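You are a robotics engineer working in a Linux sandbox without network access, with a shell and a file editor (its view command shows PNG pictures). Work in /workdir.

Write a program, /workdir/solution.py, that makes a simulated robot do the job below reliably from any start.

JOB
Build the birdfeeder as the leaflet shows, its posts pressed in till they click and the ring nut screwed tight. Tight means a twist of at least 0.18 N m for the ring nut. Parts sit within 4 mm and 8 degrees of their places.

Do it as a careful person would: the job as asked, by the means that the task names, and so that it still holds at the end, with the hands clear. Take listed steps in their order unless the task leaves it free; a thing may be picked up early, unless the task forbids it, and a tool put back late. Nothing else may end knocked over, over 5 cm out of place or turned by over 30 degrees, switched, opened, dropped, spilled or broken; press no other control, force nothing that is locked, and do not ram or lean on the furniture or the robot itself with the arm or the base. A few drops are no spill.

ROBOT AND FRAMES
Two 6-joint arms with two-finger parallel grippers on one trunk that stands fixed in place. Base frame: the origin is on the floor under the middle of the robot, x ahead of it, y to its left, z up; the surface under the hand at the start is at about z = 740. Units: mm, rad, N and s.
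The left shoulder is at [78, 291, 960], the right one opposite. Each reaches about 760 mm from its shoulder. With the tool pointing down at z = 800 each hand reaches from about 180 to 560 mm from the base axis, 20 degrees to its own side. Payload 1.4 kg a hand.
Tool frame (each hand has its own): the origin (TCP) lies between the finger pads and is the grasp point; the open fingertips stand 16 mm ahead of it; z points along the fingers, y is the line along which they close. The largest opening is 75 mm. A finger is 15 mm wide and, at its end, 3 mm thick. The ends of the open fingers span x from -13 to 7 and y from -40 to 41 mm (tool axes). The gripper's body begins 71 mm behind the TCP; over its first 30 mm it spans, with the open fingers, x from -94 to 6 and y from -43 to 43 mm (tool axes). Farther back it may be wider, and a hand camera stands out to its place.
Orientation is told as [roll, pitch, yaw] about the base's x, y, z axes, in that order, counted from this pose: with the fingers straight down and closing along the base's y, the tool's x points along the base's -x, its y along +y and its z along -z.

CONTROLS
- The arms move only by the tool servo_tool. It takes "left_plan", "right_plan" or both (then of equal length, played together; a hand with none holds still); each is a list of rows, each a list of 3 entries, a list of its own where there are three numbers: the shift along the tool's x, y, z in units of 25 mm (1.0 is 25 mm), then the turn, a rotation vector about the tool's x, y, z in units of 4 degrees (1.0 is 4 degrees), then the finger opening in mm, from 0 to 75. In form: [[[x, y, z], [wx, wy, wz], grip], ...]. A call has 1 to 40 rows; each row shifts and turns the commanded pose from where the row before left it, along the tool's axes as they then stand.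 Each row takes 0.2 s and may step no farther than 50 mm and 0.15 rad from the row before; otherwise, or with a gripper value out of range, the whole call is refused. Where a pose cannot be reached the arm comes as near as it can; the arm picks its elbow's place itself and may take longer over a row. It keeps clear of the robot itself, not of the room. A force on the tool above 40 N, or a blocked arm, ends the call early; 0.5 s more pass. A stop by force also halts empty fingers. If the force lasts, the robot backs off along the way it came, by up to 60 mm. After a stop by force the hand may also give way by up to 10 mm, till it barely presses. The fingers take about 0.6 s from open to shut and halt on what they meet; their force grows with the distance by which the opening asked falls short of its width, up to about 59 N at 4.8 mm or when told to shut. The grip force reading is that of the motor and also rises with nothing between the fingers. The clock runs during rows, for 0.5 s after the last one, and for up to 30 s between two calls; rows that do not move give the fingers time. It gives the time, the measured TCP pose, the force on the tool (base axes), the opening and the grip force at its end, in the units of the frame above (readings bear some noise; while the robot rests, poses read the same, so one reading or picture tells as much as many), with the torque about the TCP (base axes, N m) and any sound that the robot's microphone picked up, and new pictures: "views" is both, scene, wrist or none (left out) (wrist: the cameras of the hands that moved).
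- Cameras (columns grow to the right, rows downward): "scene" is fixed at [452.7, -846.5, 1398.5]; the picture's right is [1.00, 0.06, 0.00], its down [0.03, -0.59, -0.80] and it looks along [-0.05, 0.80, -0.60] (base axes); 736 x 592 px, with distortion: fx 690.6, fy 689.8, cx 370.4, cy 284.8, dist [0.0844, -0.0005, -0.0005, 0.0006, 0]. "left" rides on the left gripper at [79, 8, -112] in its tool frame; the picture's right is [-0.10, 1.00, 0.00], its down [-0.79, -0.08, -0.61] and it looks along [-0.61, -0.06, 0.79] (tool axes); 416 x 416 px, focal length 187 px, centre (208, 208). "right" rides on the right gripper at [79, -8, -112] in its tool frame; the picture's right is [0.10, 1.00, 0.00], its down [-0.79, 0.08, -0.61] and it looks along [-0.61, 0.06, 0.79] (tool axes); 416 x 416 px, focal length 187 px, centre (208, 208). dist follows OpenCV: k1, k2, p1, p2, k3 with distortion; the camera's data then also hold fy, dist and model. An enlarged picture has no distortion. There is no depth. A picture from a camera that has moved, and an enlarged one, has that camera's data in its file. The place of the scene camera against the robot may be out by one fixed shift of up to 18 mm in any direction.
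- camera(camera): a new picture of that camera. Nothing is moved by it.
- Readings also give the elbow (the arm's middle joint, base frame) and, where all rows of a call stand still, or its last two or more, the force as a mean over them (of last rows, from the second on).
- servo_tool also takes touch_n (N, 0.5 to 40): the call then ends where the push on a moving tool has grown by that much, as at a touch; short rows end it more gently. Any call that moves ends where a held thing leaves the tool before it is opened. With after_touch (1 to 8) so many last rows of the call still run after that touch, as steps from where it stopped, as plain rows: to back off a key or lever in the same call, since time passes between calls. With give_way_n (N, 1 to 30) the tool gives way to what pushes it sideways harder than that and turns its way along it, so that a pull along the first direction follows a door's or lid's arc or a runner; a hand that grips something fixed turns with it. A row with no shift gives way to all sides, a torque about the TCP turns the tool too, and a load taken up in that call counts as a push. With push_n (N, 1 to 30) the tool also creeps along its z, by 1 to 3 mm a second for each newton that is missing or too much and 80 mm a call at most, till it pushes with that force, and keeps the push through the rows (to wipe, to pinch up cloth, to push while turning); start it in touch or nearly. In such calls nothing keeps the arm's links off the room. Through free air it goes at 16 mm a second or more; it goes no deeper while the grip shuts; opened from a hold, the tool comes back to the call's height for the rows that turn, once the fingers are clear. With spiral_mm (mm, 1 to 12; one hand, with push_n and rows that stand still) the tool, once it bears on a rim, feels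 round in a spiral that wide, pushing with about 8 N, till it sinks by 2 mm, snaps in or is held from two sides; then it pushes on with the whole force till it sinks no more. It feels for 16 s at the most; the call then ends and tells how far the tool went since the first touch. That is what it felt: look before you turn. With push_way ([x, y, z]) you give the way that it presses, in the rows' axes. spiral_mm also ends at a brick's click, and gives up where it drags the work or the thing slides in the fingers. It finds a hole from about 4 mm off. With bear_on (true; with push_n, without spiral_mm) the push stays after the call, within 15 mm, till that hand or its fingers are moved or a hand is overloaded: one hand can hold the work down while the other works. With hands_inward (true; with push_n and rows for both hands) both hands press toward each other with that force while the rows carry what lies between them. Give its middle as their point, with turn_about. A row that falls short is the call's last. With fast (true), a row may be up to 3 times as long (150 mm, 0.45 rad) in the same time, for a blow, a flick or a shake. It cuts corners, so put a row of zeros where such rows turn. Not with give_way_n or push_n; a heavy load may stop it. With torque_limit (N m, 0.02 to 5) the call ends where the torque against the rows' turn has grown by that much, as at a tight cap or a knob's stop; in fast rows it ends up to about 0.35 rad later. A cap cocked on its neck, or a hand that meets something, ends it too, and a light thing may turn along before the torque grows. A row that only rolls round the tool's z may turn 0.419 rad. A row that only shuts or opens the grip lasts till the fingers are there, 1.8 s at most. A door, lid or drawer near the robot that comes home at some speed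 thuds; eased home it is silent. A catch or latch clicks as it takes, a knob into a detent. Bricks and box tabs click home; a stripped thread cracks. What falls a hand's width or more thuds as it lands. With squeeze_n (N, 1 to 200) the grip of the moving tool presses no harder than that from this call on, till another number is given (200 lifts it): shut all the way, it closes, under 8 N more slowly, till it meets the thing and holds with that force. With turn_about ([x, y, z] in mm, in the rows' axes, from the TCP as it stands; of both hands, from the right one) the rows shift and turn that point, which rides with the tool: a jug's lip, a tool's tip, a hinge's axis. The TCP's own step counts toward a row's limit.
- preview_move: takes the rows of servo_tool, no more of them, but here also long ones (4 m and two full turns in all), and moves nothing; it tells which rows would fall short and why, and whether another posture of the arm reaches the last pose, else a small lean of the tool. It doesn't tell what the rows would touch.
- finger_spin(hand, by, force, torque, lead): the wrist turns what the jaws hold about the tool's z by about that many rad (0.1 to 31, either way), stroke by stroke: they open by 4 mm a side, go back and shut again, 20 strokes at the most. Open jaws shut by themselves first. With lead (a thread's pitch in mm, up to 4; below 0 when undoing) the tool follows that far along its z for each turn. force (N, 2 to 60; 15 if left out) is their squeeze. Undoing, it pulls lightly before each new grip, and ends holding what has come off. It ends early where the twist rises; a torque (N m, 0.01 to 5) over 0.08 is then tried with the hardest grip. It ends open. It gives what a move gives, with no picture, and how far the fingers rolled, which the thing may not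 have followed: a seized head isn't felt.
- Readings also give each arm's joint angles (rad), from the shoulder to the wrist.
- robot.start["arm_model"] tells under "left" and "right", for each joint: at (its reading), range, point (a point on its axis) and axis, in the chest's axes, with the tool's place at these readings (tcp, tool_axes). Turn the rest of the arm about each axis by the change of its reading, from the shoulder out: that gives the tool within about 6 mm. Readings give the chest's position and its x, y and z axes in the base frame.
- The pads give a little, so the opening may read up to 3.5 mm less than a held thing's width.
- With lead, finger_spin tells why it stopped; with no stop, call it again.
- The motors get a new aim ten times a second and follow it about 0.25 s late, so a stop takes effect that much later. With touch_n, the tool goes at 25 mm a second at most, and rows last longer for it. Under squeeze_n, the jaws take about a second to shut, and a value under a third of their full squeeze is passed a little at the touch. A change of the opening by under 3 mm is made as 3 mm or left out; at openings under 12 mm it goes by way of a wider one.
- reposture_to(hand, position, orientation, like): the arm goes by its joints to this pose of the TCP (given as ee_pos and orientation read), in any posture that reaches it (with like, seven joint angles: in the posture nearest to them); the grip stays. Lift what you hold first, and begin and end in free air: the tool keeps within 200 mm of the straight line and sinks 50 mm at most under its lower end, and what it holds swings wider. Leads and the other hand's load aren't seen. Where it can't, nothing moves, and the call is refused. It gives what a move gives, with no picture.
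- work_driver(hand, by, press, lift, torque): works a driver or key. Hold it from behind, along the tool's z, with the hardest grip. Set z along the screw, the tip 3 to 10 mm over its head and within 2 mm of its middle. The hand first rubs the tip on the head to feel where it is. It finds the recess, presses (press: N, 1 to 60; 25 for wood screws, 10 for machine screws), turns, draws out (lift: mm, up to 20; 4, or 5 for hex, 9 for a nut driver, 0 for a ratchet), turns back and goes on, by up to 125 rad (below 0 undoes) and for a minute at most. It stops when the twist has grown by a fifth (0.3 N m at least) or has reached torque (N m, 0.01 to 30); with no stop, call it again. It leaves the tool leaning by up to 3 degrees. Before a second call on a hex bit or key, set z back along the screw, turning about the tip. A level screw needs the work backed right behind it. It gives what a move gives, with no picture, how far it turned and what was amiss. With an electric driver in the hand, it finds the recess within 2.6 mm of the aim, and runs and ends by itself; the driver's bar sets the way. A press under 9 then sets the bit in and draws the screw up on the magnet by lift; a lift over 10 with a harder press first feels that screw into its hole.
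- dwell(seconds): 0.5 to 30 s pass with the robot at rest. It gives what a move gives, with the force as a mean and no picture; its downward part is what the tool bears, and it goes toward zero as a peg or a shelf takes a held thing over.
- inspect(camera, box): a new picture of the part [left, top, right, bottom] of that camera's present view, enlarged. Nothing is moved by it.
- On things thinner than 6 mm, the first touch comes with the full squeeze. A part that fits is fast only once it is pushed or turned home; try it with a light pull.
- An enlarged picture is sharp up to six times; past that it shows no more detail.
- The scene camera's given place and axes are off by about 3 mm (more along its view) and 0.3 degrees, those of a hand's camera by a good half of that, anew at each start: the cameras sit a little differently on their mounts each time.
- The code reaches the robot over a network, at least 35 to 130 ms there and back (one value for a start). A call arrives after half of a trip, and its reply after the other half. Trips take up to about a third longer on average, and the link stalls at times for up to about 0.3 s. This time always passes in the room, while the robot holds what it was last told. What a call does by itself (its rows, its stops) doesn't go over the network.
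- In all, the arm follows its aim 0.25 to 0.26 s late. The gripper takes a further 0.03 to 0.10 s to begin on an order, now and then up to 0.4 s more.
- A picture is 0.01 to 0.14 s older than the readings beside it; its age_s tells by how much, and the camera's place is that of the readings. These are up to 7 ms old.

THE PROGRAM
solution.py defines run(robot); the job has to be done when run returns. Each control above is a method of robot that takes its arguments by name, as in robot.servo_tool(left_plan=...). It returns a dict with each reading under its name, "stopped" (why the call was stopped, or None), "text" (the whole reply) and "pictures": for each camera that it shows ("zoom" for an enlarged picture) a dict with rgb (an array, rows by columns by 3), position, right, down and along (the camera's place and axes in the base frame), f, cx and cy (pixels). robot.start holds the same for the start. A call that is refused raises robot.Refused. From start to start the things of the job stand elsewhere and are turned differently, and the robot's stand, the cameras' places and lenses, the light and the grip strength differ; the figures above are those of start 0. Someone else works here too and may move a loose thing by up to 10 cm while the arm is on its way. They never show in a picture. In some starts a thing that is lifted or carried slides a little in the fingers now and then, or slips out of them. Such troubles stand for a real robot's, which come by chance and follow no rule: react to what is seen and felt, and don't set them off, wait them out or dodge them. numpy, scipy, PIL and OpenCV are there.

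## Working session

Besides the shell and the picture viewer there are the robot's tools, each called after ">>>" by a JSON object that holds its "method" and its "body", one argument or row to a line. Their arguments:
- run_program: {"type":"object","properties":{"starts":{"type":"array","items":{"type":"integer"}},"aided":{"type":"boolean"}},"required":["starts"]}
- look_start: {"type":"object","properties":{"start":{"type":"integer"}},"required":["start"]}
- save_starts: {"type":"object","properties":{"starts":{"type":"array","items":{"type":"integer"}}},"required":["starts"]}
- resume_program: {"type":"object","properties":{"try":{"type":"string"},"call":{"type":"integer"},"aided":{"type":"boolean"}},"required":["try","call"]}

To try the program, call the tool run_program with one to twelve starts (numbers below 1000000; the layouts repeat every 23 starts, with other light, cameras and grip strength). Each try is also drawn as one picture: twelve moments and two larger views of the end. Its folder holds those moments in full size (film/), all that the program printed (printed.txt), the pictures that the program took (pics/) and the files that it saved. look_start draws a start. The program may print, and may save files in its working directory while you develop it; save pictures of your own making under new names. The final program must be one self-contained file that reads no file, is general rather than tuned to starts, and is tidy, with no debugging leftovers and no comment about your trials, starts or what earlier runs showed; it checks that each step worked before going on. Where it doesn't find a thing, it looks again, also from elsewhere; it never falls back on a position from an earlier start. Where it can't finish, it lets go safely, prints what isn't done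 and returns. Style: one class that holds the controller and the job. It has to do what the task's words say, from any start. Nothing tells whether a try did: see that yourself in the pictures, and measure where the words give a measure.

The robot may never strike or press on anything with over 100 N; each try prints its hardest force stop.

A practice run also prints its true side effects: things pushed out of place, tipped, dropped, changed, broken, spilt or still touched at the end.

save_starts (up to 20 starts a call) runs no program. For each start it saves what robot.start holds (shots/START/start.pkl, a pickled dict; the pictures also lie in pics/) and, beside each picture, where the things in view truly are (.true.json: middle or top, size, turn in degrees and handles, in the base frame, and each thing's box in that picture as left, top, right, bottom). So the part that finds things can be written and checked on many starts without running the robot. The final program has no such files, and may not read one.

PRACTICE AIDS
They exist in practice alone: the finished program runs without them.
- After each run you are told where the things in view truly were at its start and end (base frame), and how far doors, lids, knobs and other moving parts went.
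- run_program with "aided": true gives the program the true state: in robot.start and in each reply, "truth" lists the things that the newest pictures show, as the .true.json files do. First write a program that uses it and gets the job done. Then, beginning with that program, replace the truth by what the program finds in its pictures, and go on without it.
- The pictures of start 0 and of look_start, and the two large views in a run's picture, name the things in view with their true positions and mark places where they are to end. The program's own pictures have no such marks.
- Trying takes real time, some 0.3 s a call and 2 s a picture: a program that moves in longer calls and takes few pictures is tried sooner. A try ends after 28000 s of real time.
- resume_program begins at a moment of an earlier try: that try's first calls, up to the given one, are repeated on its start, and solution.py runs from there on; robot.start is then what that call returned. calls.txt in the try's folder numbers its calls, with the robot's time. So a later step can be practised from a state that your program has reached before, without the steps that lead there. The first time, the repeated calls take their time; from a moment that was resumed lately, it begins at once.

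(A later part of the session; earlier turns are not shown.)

View /workdir/pics/a.png

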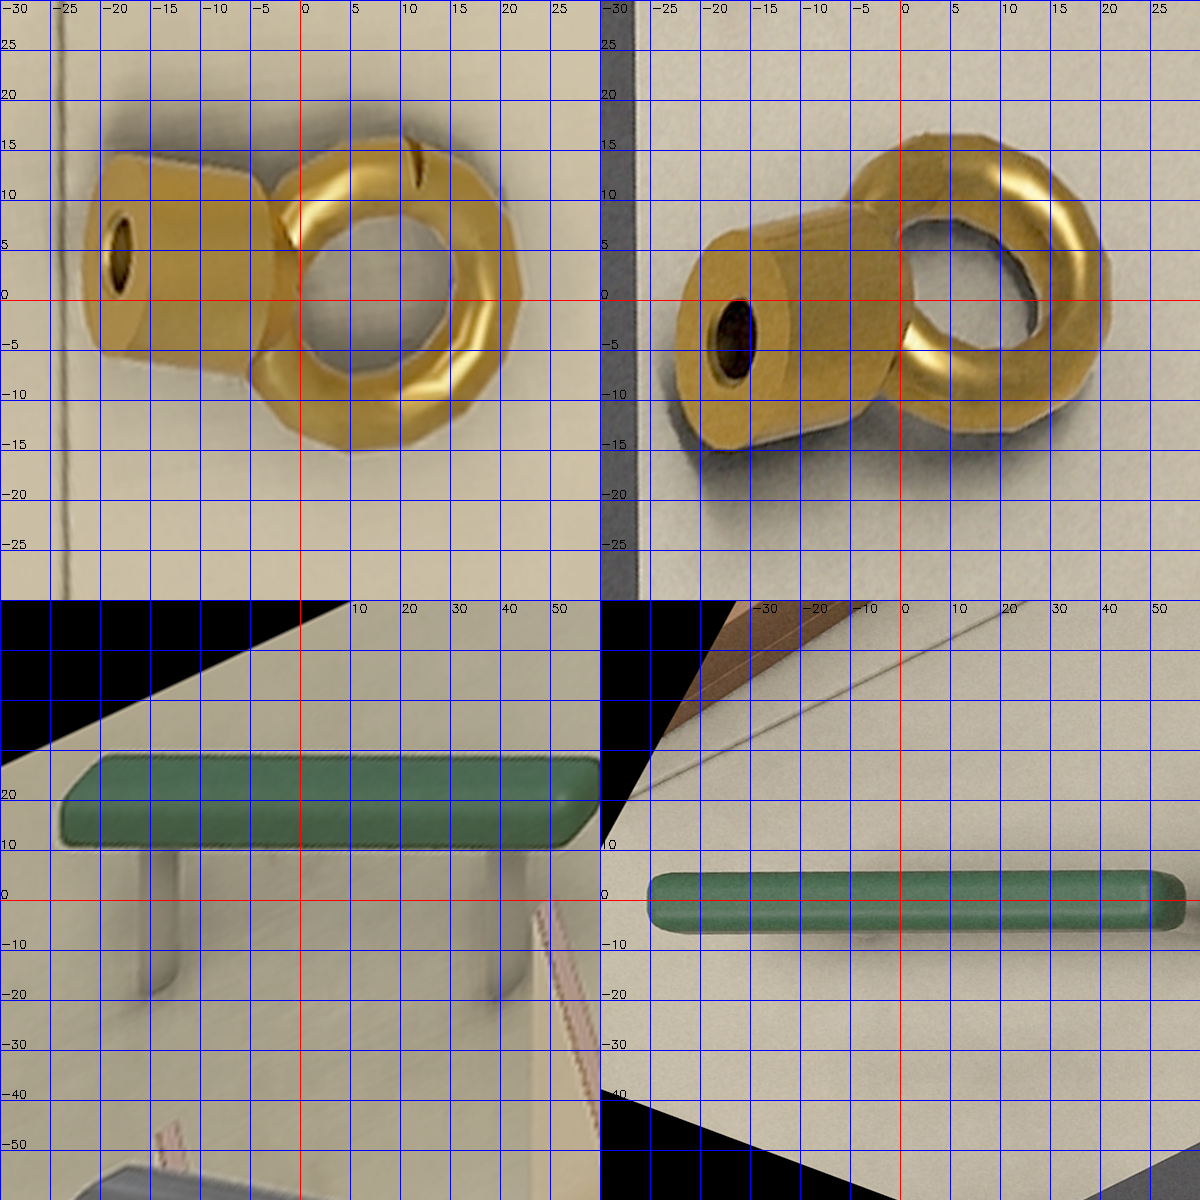

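View /workdir/pics/b.png

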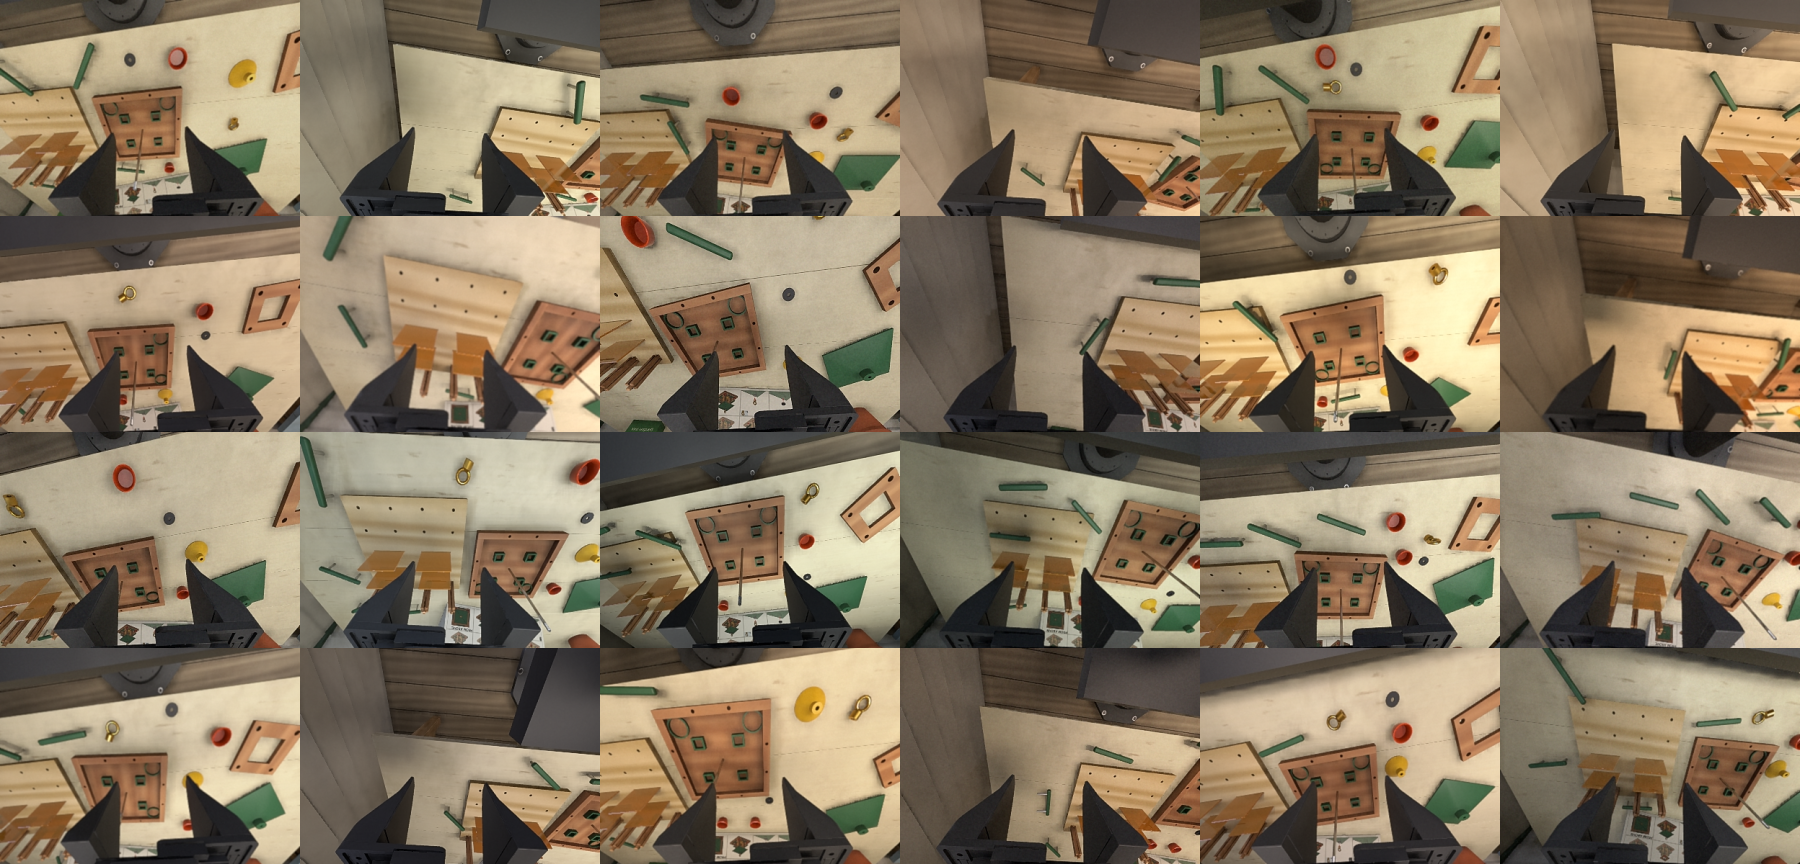

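```bash
cd /workdir; ls; ls dev runs shots; cat dev/kin.py; cat dev/lib0.py
```

```text
dev
mont.py
pics
runs
shots
solution.py
start0
dev:
k0.py
kin.py
lib0.py
models.py
vis.py

runs:
002_start1
003_start1
004_start4
005_start1
006_start1
007_start1
007_start2
007_start6
008_start11
009_start11

shots:
0
1
10
11
2
3
4
5
6
7
8
9
import numpy as np
from scipy.spatial.transform import Rotation as Rot
R0=np.diag([-1.,1,-1])
def rx(a): c,s=np.cos(a),np.sin(a); return np.array([[1,0,0],[0,c,-s],[0,s,c]])
def ry(a): c,s=np.cos(a),np.sin(a); return np.array([[c,0,s],[0,1,0],[-s,0,c]])
def rz(a): c,s=np.cos(a),np.sin(a); return np.array([[c,-s,0],[s,c,0],[0,0,1]])
LO=np.array([-2.583,-1.536,0.035,-1.536,0.035,-2.059]); HI=np.array([3.019,2.059,3.054,1.536,3.107,2.059])
def fk(h,q):
    s=1 if h=='left' else -1
    A=rz(-s*q[0]); p=np.array([60,300*s,960.])+A@[20,0,0]
    B=A@ry(q[1]); p=p+B@[0,0,264]
    C=B@ry(q[2]-np.pi/2); p=p+C@[245,0,60]
    D=C@ry(q[3]-np.pi/2); p=p+D@[0,0,-74]
    E=D@rx(s*(q[4]-np.pi/2))@rz(s*q[5])
    return p+E@[-44,0,-166.3],E@R0
def ik(h,p,R):
    s=1 if h=='left' else -1
    W=p+R@[-44,0,-166.3]-[60,300*s,960]
    az=np.arctan2(W[1],W[0])
    M=rz(-az)@R@R0
    phi=np.arctan2(M[0,2],M[2,2]); a5=-np.arcsin(np.clip(M[1,2],-1,1)); a6=np.arctan2(M[1,0],M[1,1])
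    r=np.hypot(W[0],W[1])-20+74*np.sin(phi); z=W[2]+74*np.cos(phi)
    l1,l2=264,np.hypot(245,60); d=np.hypot(r,z)
    c=(d*d-l1*l1-l2*l2)/(2*l1*l2)
    if abs(c)>1: return None
    e=np.arccos(c)
    q2=np.arctan2(r,z)-np.arctan2(l2*np.sin(e),l1+l2*np.cos(e))
    q3=e+np.arctan2(60,245)
    return np.array([-s*az,q2,q3,phi+np.pi-q2-q3,np.pi/2+s*a5,s*a6])
def margin(h,p,R):
    q=ik(h,np.array(p,float),R)
    if q is None: return -1
    lo=LO.copy(); lo[2]=0.4
    return min((q-lo).min(),(HI-q).min())
def tool(yaw,tilt): return rz(yaw)@ry(-tilt)@R0
if __name__=='__main__':
    q=np.array([0.483, 0.178, 1.546, 1.417, 1.567, 0.478]); p,R=fk('left',q); print(p,ik('left',p,R))
    q=np.array([-0.579, 0.084,1.822, 1.232, 1.578, -0.576]); p,R=fk('right',q); print(p,ik('right',p,R))
    for r,z in ((424,990),(510,990),(510,1025),(510,860),(570,860),(620,790)):
        print('r',r,'z',z)
        for t in range(-90,91,15):
            print('%4d '%t+''.join('#' if margin('left',[60+r,300,z],tool(np.radians(y),np.radians(t)))>0.05 else '.' for y in range(-180,181,5)))
import numpy as np, pickle, time, os
from scipy.spatial.transform import Rotation as Rot
np.set_printoptions(precision=2,suppress=True,linewidth=170)
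R0=np.diag([-1.,1,-1])
def rx(a): c,s=np.cos(a),np.sin(a); return np.array([[1,0,0],[0,c,-s],[0,s,c]])
def ry(a): c,s=np.cos(a),np.sin(a); return np.array([[c,0,s],[0,1,0],[-s,0,c]])
def rz(a): c,s=np.cos(a),np.sin(a); return np.array([[c,-s,0],[s,c,0],[0,0,1]])
LO=np.array([-2.583,-1.536,0.035,-1.536,0.035,-2.059]); HI=np.array([3.019,2.059,3.054,1.536,3.107,2.059])
def fk(h,q):
    s=1 if h=='left' else -1
    A=rz(-s*q[0]); p=np.array([60,300*s,960.])+A@[20,0,0]
    B=A@ry(q[1]); p=p+B@[0,0,264]
    C=B@ry(q[2]-np.pi/2); p=p+C@[245,0,60]
    D=C@ry(q[3]-np.pi/2); p=p+D@[0,0,-74]
    E=D@rx(s*(q[4]-np.pi/2))@rz(s*q[5])
    return p+E@[-44,0,-166.3],E@R0
def ik(h,p,R):
    s=1 if h=='left' else -1
    W=p+R@[-44,0,-166.3]-[60,300*s,960]
    az=np.arctan2(W[1],W[0])
    M=rz(-az)@R@R0
    phi=np.arctan2(M[0,2],M[2,2]); a5=-np.arcsin(np.clip(M[1,2],-1,1)); a6=np.arctan2(M[1,0],M[1,1])
    r=np.hypot(W[0],W[1])-20+74*np.sin(phi); z=W[2]+74*np.cos(phi)
    l1,l2=264,np.hypot(245,60); d=np.hypot(r,z)
    c=(d*d-l1*l1-l2*l2)/(2*l1*l2)
    if abs(c)>1: return None
    e=np.arccos(c)
    q2=np.arctan2(r,z)-np.arctan2(l2*np.sin(e),l1+l2*np.cos(e))
    q3=e+np.arctan2(60,245)
    return np.array([-s*az,q2,q3,phi+np.pi-q2-q3,np.pi/2+s*a5,s*a6])
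def margin(h,p,R):
    q=ik(h,np.array(p,float),R)
    if q is None: return -1
    lo=LO.copy(); lo[2]=0.4
    return min((q-lo).min(),(HI-q).min())
def tool(yaw,tilt): return rz(yaw)@ry(-tilt)@R0
def rv(R): return Rot.from_matrix(R).as_rotvec()
def ex(w): return Rot.from_rotvec(w).as_matrix()
class B:
    def __init__(s,robot):
        s.r=robot; s.last=robot.start; s.grip={'left':75,'right':75}; s.log=[]
        s.cmd={h:s.pose(h) for h in ('left','right')}
    def pose(s,h):
        return np.array(s.last[h+'_ee_pos']),Rot.from_euler('xyz',s.last[h+'_orientation']).as_matrix()@R0
    def q(s,h): return np.array(s.last[h+'_joint angles'])[[0,1,3,4,5,6]]
    def rows(s,a,b,g,step=30,ang=0.12):
        w=rv(a[1].T@b[1]); n=int(max(1,np.ceil(np.linalg.norm(b[0]-a[0])/step),np.ceil(np.linalg.norm(w)/ang)))
        return [[list((a[1]@ex(w*k/n)).T@(b[0]-a[0])/n/25),list(np.degrees(w/n)/4),g] for k in range(n)]
    def go(s,h,p,R=None,g=None,step=30,hold=0,frm='cmd',**k):
        if g is not None: s.grip[h]=g
        if R is None: R=s.cmd[h][1]
        p=np.array(p,float)
        a=s.cmd[h] if frm=='cmd' else s.pose(h)
        rows=s.rows(a,(p,R),s.grip[h],step)+[[[0,0,0],[0,0,0],s.grip[h]]]*hold
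        s.last=s.r.servo_tool(**{h+'_plan':rows},**k); s.cmd[h]=(p,R)
        m=s.pose(h)
        log(h[0],'t',s.last['t'],'to',p,'err',m[0]-p,np.degrees(rv(m[1]@R.T)),'F',s.last[h+'_contact_force'],'w',s.last[h+'_width'],s.last['stopped'] or '')
        return s.last
    def shot(s,h,box=None,tag=''):
        r=s.r.camera(camera=h) if box is None else s.r.inspect(camera=h,box=[float(b) for b in np.clip(box,0,[736,592,736,592] if h=='scene' else 416)])
        pic=r['pictures'][h if box is None else 'zoom']
        s.log.append(dict(cam=h,pic=pic,tag=tag,last={k:v for k,v in s.last.items() if k not in('pictures','text')}))
        return pic
    def save(s): pickle.dump(s.log,open('log.pkl','wb'))
CAM={'left':np.array([79,8,-112.]),'right':np.array([79,-8,-112.])}
def campose(pic): return np.array(pic['position'],float),np.array([pic['right'],pic['down'],pic['along']],float).T
def proj(pic,P,pose=None):
    c,R=pose or campose(pic); X=(np.array(P,float)-c)@R
    return X[...,:2]/X[...,2:]*pic['f']+[pic['cx'],pic['cy']]
def pathok(h,a,b,n=12):
    w=rv(a[1].T@b[1])
    return all(margin(h,a[0]+(b[0]-a[0])*t,a[1]@ex(w*t))>0.05 for t in np.linspace(0,1,n))
def log(*a):
    with open('log.txt','a') as f: print(*a,file=f)
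def lookR(h,eye,tgt,yaw=None,off=0.35):
    v=np.array(tgt,float)-eye; az=np.arctan2(v[1],v[0]); dep=np.arctan2(np.hypot(v[0],v[1]),-v[2])
    R=tool(az,dep-0.657+off); return np.array(eye)-R@CAM[h],R
```

```bash
cd /workdir; cat dev/vis.py; cat dev/models.py; cat /tmp/u.py
```

```text
import numpy as np, cv2
from scipy.spatial.transform import Rotation as Rot
np.set_printoptions(precision=2,suppress=True,linewidth=170)
def ex(w): return cv2.Rodrigues(np.asarray(w,float))[0]
def rv(R): return Rot.from_matrix(R).as_rotvec()
def pose(p=(0,0,0),R=np.eye(3)):
    T=np.eye(4); T[:3,:3]=R; T[:3,3]=p; return T
def inv(T): return pose(-T[:3,:3].T@T[:3,3],T[:3,:3].T)
def app(T,P): return np.asarray(P,float)@T[:3,:3].T+T[:3,3]
def flat(x,y,z,yaw): return pose((x,y,z),ex((0,0,yaw)))

class Shape:
    def __init__(s):
        s.P=np.zeros((0,3)); s.T=np.zeros((0,3)); s.tubes=[]; s.boxes=[]; s.cyls=[]
    def line(s,a,b,n):
        a,b=np.array(a,float),np.array(b,float); t=(np.arange(n)+1)/(n+1)
        s.P=np.vstack([s.P,a+np.outer(t,b-a)]); s.T=np.vstack([s.T,np.tile((b-a)/np.linalg.norm(b-a),(n,1))])
    def rect(s,x,y,z,hx,hy,n,m=None):
        for k in (-1,1):
            s.line((x-hx,y+k*hy,z),(x+hx,y+k*hy,z),n); s.line((x+k*hx,y-hy,z),(x+k*hx,y+hy,z),m or n)
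    def risers(s,x,y,z0,z1,hx,hy,n):
        for i in (-1,1):
            for j in (-1,1): s.line((x+i*hx,y+j*hy,z0),(x+i*hx,y+j*hy,z1),n)
    def circle(s,x,y,z,r,n):
        a=np.arange(n)*2*np.pi/n; c,d=np.cos(a),np.sin(a)
        s.P=np.vstack([s.P,np.c_[x+r*c,y+r*d,z+0*a]]); s.T=np.vstack([s.T,np.c_[-d,c,0*a]])
    def box(s,x,y,z0,z1,hx,hy): s.boxes.append((x-hx,y-hy,z0,x+hx,y+hy,z1))
    def tube(s,x,y,z0,z1,r0,r1,n,solid=True):
        if n: s.tubes.append((x,y,z0,z1,r0,r1,n))
        if solid: s.cyls.append((x,y,z0,z1,r0,r1))
    def edges(s,eye):
        P,T=[s.P],[s.T]
        for x,y,z0,z1,r0,r1,n in s.tubes:
            d=np.hypot(eye[0]-x,eye[1]-y); c=np.clip((r0+(r1-r0)*(eye[2]-z0)/(z1-z0))/d,-1,1)
            t=(np.arange(n)+1)/(n+1)
            for k in (-1,1):
                a=np.arctan2(eye[1]-y,eye[0]-x)+k*np.arccos(c); u=np.array([np.cos(a),np.sin(a),0])
                A=np.array([x,y,z0])+r0*u; B=np.array([x,y,z1])+r1*u
                P.append(A+np.outer(t,B-A)); T.append(np.tile((B-A)/np.linalg.norm(B-A)*(abs(c)<1),(n,1)))
        return np.vstack(P),np.vstack(T)
    def hides(s,eye,P,grow=-0.15):
        D=P-eye; out=np.zeros(len(P),bool)
        D=np.where(np.abs(D)<1e-9,1e-9,D)
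        if s.boxes:
            B=np.array(s.boxes); a=(B[:,None,:3]-grow-eye)/D; b=(B[:,None,3:]+grow-eye)/D
            t0=np.minimum(a,b).max(2); t1=np.maximum(a,b).min(2)
            out|=((t0<t1)&(t0<1)&(t1>0)).any(0)
        for x,y,z0,z1,r0,r1 in s.cyls:
            a,b=(z0-grow-eye[2])/D[:,2],(z1+grow-eye[2])/D[:,2]
            t0,t1=np.maximum(np.minimum(a,b),0),np.minimum(np.maximum(a,b),1)
            k=(r1-r0)/(z1-z0); r=r0+grow+k*(eye[2]-z0); dr=k*D[:,2]; e=eye[:2]-(x,y)
            A=(D[:,:2]**2).sum(1)-dr*dr; B=D[:,:2]@e-r*dr; C=e@e-r*r
            f=lambda t:(A*t+2*B)*t+C
            tm=np.clip(-B/np.where(np.abs(A)<1e-9,1e-9,A),t0,t1)
            out|=(t0<t1)&(np.minimum(np.minimum(f(t0),f(t1)),f(tm))<0)
        return out

class View:
    def __init__(s,pic,T=None):
        s.rgb=pic['rgb']; s.f=pic['f']; s.c=np.array([pic['cx']-0.5,pic['cy']-0.5])
        R=np.array([pic['right'],pic['down'],pic['along']],float).T
        s.read=pose(pic['position'],Rot.from_matrix(R).as_matrix())
        s.T=s.read.copy() if T is None else T
        img=cv2.GaussianBlur(s.rgb.astype(np.float32),(0,0),0.8)
        s.gx=cv2.Scharr(img,-1,1,0)/32; s.gy=cv2.Scharr(img,-1,0,1)/32
    def px(s,P):
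        X=(np.asarray(P,float)-s.T[:3,3])@s.T[:3,:3]
        return X[...,:2]/np.maximum(X[...,2:],1e-3)*s.f+s.c
    def ray(s,uv):
        uv=np.asarray(uv,float); d=np.concatenate([(uv-s.c)/s.f,np.ones(uv.shape[:-1]+(1,))],-1)
        return d@s.T[:3,:3].T
    def on(s,uv,z):
        d=s.ray(uv); return s.T[:3,3]+d*(z-s.T[2,3])/d[...,2:]
    def samples(s,shape,T,others=()):
        eye=app(inv(T),s.T[:3,3]); P,D=shape.edges(eye)
        ok=~shape.hides(eye,P); W=app(T,P)
        for sh,To,grow in others:
            Ti=inv(To); ok&=~sh.hides(app(Ti,s.T[:3,3]),app(Ti,W),grow)
        uv=s.px(W); t=s.px(app(T,P+0.1*D))-uv; L=np.linalg.norm(t,axis=1)
        depth=(W-s.T[:3,3])@s.T[:3,2]
        h,w=s.rgb.shape[:2]
        ok&=(depth>20)&(L*depth>0.02*s.f)&(uv>3).all(1)&(uv<(w-4,h-4)).all(1)
        t/=np.maximum(L,1e-9)[:,None]
        return np.flatnonzero(ok),P[ok],uv[ok],np.c_[-t[ok,1],t[ok,0]]
    def strength(s,xy,n,smear=1.5):
        t=np.stack([n[:,1],-n[:,0]],1); gx=gy=0
        taps=(-smear,0,smear) if smear else (0,)
        for k in taps:
            m=(xy+k*t[:,None]).astype(np.float32)
            gx=gx+cv2.remap(s.gx,m,None,cv2.INTER_LINEAR); gy=gy+cv2.remap(s.gy,m,None,cv2.INTER_LINEAR)
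        nx,ny=n[:,0,None,None],n[:,1,None,None]
        a=np.linalg.norm(gx*nx+gy*ny,axis=2); b=np.linalg.norm(gx*ny-gy*nx,axis=2)
        return np.maximum(a-b,0)/len(taps)
    def match(s,uv,n,reach):
        o=np.arange(-reach-1,reach+1.01,0.5)
        g=s.strength(uv[:,None]+o[None,:,None]*n[:,None],n)
        mid=g[:,2:-2]; peak=(mid>=g[:,1:-3])&(mid>g[:,3:-1])&(mid>=g[:,:-4])&(mid>=g[:,4:])
        score=np.where(peak,mid/(mid+8)*np.exp(-(o[2:-2]/reach)**2),0)
        k=score.argmax(1)+2; i=np.arange(len(uv)); a,b,c=g[i,k-2],g[i,k],g[i,k+2]
        d=o[k]+np.clip(0.5*(a-c)/np.minimum(a-2*b+c,-1e-6),-0.5,0.5)
        return d,np.where(score.max(1)>0,b*b/(b*b+16),0)
    def shift(s,uv,n,reach):
        step=max(1.0,reach/16); o=np.arange(-reach,reach+0.01,step); G=np.stack(np.meshgrid(o,o),-1).reshape(-1,2)
        k=np.linspace(0,len(uv)-1,min(len(uv),250)).astype(int)
        g=s.strength(uv[k,None]+G[None],n[k],0)
        sc=(g/(g+6)).mean(0)*np.exp(-0.15*(G**2).sum(1)/reach**2)
        return G[sc.argmax()]

def moved(T,x,c):
    R=ex(x[3:]); return pose(c+x[:3]+R@(T[:3,3]-c),R@T[:3,:3])

def fit(views,shape,T,prior=(50,50,50,.5,.5,.5),reaches=(6,4,3,2,2,1.5),search=0,others=(),centre=(0,0,0)):
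    T0=T; c0=app(T,centre); Wp=np.diag(1/np.array(prior,float)**2)
    shifts=None
    if search:
        shifts=[]
        for v in views:
            _,P,uv,n=v.samples(shape,T,others); shifts.append(v.shift(uv,n,search) if len(P)>5 else np.zeros(2))
    for it,reach in enumerate(reaches):
        obs=[]
        for k,v in enumerate(views):
            _,P,uv,n=v.samples(shape,T,others)
            if len(P)<3: continue
            if it==0 and shifts is not None: uv=uv+shifts[k]
            d,w=v.match(uv,n,reach); obs.append((v,P,uv+d[:,None]*n,n,w))
        if not obs: return T,0,9,Wp
        for inner in range(4):
            c=app(T,centre); H=Wp.copy(); g=-Wp@np.r_[c-c0,rv(T[:3,:3]@T0[:3,:3].T)]; rs=[];ws=[]
            for v,P,tg,n,w in obs:
                W=app(T,P); X=(W-v.T[:3,3])@v.T[:3,:3]; xy=X[:,:2]/X[:,2:]
                r=((tg-xy*v.f-v.c)*n).sum(1)
                A=(np.c_[n,-(n*xy).sum(1)]*(v.f/X[:,2:]))@v.T[:3,:3].T
                J=np.c_[A,np.cross(W-c,A)]
                sc=reach*(0.6,0.45,0.3,0.3)[inner]+(search if it==0 and inner==0 else 0)
                ww=w/(1+(r/sc)**2)**2
                H+=J.T@(J*ww[:,None]); g+=J.T@(ww*r); rs.append(r); ws.append(w)
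            T=moved(T,np.linalg.solve(H,g),c)
    r,w=np.concatenate(rs),np.concatenate(ws); good=(np.abs(r)<1)&(w>0.2)
    return T,good.mean(),np.sqrt(np.mean(r[good]**2)) if good.any() else 9,H

def draw(v,items,scale=2,others=()):
    im=cv2.resize(v.rgb[...,::-1],None,fx=scale,fy=scale,interpolation=cv2.INTER_CUBIC)
    for sh,T in items:
        _,P,uv,n=v.samples(sh,T,others)
        if not len(P): continue
        d,w=v.match(uv,n,2)
        for p,dd,ww in zip((uv+0.5)*scale-0.5,d,w):
            cv2.circle(im,tuple(np.round(p*16).astype(int).tolist()),18,(255,255,0) if abs(dd)<1 and ww>0.2 else (255,0,255),-1,cv2.LINE_AA,4)
    return im
def load(prefix):
    import json
    j=json.load(open(prefix+'.json')); j['rgb']=cv2.imread(prefix+'.png')[...,::-1].copy(); return j
from vis import *
BASE=dict(H=24,w=16,fl=8.5,S=45,so=13.4,si=9.4,sh=21.9,rc=79,ro=21.4,ri=18.4,rh=16.1,hp=35,hc=107,hr=3.3,rr=2.9)
def base(H,w,fl,S,so,si,sh,rc,ro,ri,rh,hp,hc,hr,rr):
    s=Shape()
    s.rect(0,0,H,115,115,36); s.rect(0,0,H,115-w,115-w,30); s.rect(0,0,0.8,115,115,12); s.risers(0,0,0,H,115,115,4)
    s.box(0,0,0,fl,115,115)
    for k in(-1,1):
        s.box(k*(115-w/2),0,0,H,w/2,115); s.box(0,k*(115-w/2),0,H,115,w/2)
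        s.circle(k*rc,-rc,rh,ro,24); s.circle(k*rc,-rc,rh,ri,24); s.circle(k*rc,-rc,fl,ro,12); s.tube(k*rc,-rc,fl,rh,ro,ro,0)
        for j in(-1,1):
            s.rect(k*S,j*S,sh,so,so,7); s.rect(k*S,j*S,sh,si,si,5); s.rect(k*S,j*S,fl,so,so,4); s.risers(k*S,j*S,fl,sh,so,so,3); s.box(k*S,j*S,0,sh,so,so)
            s.circle(k*hp,j*hc,H,hr,8); s.circle(j*hc,k*hp,H,hr,8)
    s.tube(0,0,fl,220,rr,rr,30)
    return s
def bundle(fn,par,obs,free=None,iters=3,reach=2.5,others=None):
    """obs: list of [views,T]; refines dims and poses"""
    from scipy.optimize import least_squares
    par=dict(par); keys=free or list(par)
    for it in range(iters):
        sh=fn(**par); data=[]
        for k,(vs,T) in enumerate(obs):
            for v in vs:
                idx,P,uv,n=v.samples(sh,T,others[k] if others else ())
                if len(idx)<3: continue
                d,w=v.match(uv,n,reach); data.append((k,v,idx,uv+d[:,None]*n,n,w))
        def res(p,xs,only=None):
            s=fn(**{**par,**dict(zip(keys,p))}); out=[]
            for k,v,idx,tg,n,w in data:
                T=moved(obs[k][1],xs[k],obs[k][1][:3,3]); P=s.edges(app(inv(T),v.T[:3,3]))[0][idx]
                out.append(((tg-v.px(app(T,P)))*n).sum(1))
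            return np.concatenate(out)
        p=np.array([par[k] for k in keys],float); xs=np.zeros((len(obs),6)); W=np.concatenate([d[5] for d in data]); own=np.concatenate([[d[0]]*len(d[2]) for d in data])
        for inner in range(3):
            r=res(p,xs); J=np.zeros((len(r),len(p)+6*len(obs)))
            for i in range(len(p)):
                q=p.copy(); q[i]+=1e-3; J[:,i]=(res(q,xs)-r)/1e-3
            for i in range(6):
                x=xs.copy(); x[:,i]+=1e-4; J[np.arange(len(r)),len(p)+6*own+i]=(res(p,x)-r)/1e-4
            w=W/(1+(r/(reach*0.3))**2)**2; H=J.T@(J*w[:,None])+np.eye(J.shape[1])*0.05
            dx=-np.linalg.solve(H,J.T@(w*r)); p+=dx[:len(p)]; xs+=dx[len(p):].reshape(-1,6)
        par.update(zip(keys,p))
        for k in range(len(obs)): obs[k][1]=moved(obs[k][1],xs[k],obs[k][1][:3,3])
    sd=np.sqrt(np.diag(np.linalg.inv(H)))[:len(p)]*0.4
    print('rms %.2f in %.2f'%(np.sqrt((w*r*r).sum()/w.sum()),(np.abs(r)<1).mean()),' '.join('%s=%.2f(%.2f)'%(k,par[k],e) for k,e in zip(keys,sd)))
    return par
CONE=dict(r=30,e=2.5,n=8,hn=26,h=42,hr=3.4)
def cone(r,e,n,hn,h,hr):
    s=Shape(); s.circle(0,0,0,r,40); s.circle(0,0,e,r,40); s.circle(0,0,h,n,24); s.circle(0,0,h,hr,16); s.circle(0,0,hn,n,12)
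    s.tube(0,0,0,e,r,r,0); s.tube(0,0,e,hn,r,n,10); s.tube(0,0,hn,h,n,n,8); return s
FRAME=dict(a=59,h=12,b=30,S=45,hr=5.5)
def frame(a,h,b,S,hr):
    s=Shape()
    for z in (0.5,h): s.rect(0,0,z,a,a,24); s.rect(0,0,z,b,b,12)
    s.risers(0,0,0,h,a,a,3)
    for k in(-1,1):
        s.box(k*(a+b)/2,0,0,h,(a-b)/2,a); s.box(0,k*(a+b)/2,0,h,a,(a-b)/2)
        for j in(-1,1): s.circle(k*S,j*S,h,hr,14)
    return s
ROOF=dict(a=85,e=3,n=14,hn=46,h=66,hr=3.4)
def roof(a,e,n,hn,h,hr):
    s=Shape(); s.rect(0,0,0.3,a,a,30); s.rect(0,0,e,a,a,30); s.box(0,0,0,e,a,a); s.tube(0,0,e,hn,a,n,0); s.tube(0,0,hn,h,n,n,8)
    s.circle(0,0,h,n,30); s.circle(0,0,h,hr,16); s.circle(0,0,hn,n,16); return s
WASHER=dict(r=13,h=5,hr=3.4)
def washer(r,h,hr):
    s=Shape(); s.circle(0,0,h,r,40); s.circle(0,0,0,r,40); s.circle(0,0,h,hr,20); s.tube(0,0,0,h,r,r,2); return s
CUP=dict(r0=17,r1=20,ri=18,h=26)
def cup(r0,r1,ri,h):
    s=Shape(); s.circle(0,0,h-.3,r1,40); s.circle(0,0,h,ri,30); s.circle(0,0,0,r0,30); s.tube(0,0,0,h-.3,r0,r1,8); return s
POST=dict(a=8.8,g=2.2,hs=126,r=5,h=135)
def post(a,g,hs,r,h):
    s=Shape(); s.risers(0,0,15,hs,a,a,20); s.risers(0,0,15,hs,g,a,14); s.risers(0,0,15,hs,a,g,14); s.box(0,0,0,hs,a,a); s.tube(0,0,hs,h,r,r,3); s.circle(0,0,h,r,16)
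    for k in(-1,1):
        for j in(-1,1):
            s.line((k*g,j*a,hs),(k*a,j*a,hs),3); s.line((k*a,j*g,hs),(k*a,j*a,hs),3)
    return s
PANE=dict(a=39.5,t=1.4,h=108)
def pane(a,t,h):
    s=Shape(); s.box(0,0,0,h,a,t); s.risers(0,0,14,h,a,t,20)
    for k in (-1,1): s.line((-a,k*t,h),(a,k*t,h),20)
    return s
PERCH=dict(a=52,b=5.6,z0=31.4,z1=42.6,L=35,r=3)
def perch(a,b,z0,z1,L,r):
    s=Shape()
    for k in(-1,1):
        for z in (z0,z1): s.line((-a+3,k*b,z),(a-3,k*b,z),20)
        s.tube(k*L,0,0,31,r,r,8); s.circle(k*L,0,0,r,10)
    s.box(0,0,z0,z1,a,b); return s
import sys,pickle; sys.path.insert(0,'/workdir/dev')
from vis import *
from kin import fk,ik,R0,rx,ry,rz
from scipy.optimize import least_squares
D=pickle.load(open('/tmp/D.pkl','rb'))
def chain(h,q):
    s=1 if h=='left' else -1
    p0=np.array([60,300*s,960.]);A=rz(-s*q[0]); p1=p0+A@[20,0,0]
    B=A@ry(q[1]); p2=p1+B@[0,0,264]
    C=B@ry(q[2]-np.pi/2); p3=p2+C@[245,0,60]
    Dd=C@ry(q[3]-np.pi/2); p4=p3+Dd@[0,0,-74]
    E=Dd@rx(s*(q[4]-np.pi/2))@rz(s*q[5])
    P=np.array([p0,p1,p2,p3,p4,p4]); X=np.array([[0,0,-s],A[:,1],A[:,1],A[:,1],s*Dd[:,0],s*E[:,2]])
    cm=[(p1+p2)/2,(p2+p3)/2,p3+Dd@[20,0,-50],p4+E@[0,0,-70]]; m=[1.4,1.0,0.45,0.9]; own=[1,2,3,5]
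    tau=np.array([sum(mm*X[j]@np.cross((c-P[j])/1000,[0,0,-9.81]) for c,mm,o in zip(cm,m,own) if o>=j) for j in range(6)])
    return P,X,tau
for k,d in D.items():
  h=k[1]
  for e in d:
    R=Rot.from_euler('xyz',e['o']).as_matrix()@R0; e['tool']=pose(e['p'],R); e['P'],e['X'],e['tau']=chain(h,e['q'])
  mount=inv(d[0]['tool'])@d[0]['read']
  for name,use in (('off',0),('off+sag',1),('+gain',2),('+lash',3)):
    def res(x,full=False):
        out=[]
        for e in d:
            dq=x[:6]+(use>=1)*x[6:12]*e['tau']+(use==2)*x[21:27]*(e['q']-[0,0.3,1.6,1,1.57,0])+(use==3)*x[21:27]*np.tanh(e['tau']/0.03)
            dq=np.radians(dq); E=np.eye(4)
            for j in range(6):
                Rj=ex(e['X'][j]*dq[j]); E=E@pose(e['P'][j]-Rj@e['P'][j],Rj)
            cam=E@e['read']@pose(x[12:15],ex(np.radians(x[15:18])))
            true=moved(e['T0'],np.r_[x[18:20],0,0,0,np.radians(x[20])],e['T0'][:3,3])@inv(e['T0'])@e['true']
            Er=true@inv(cam); p=np.array(e['p'])
            out.append(np.r_[app(Er,p)-p,np.degrees(rv(Er[:3,:3]))*3])
        if full: return np.array(out)
        return np.r_[np.ravel(out),x[:12]*0.05,x[12:15]/4,x[15:18]*2,x[18:21],x[21:]*0.05]
    x=least_squares(res,np.zeros(27)).x; r=res(x,True)
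    print(k,name,'rms',np.sqrt((r**2).mean(0))/[1,1,1,3,3,3])
    if use in(1,2,3): print('      off',x[:6],'sag',x[7:11],'cam',x[12:18],x[21:] if use>1 else '')
```

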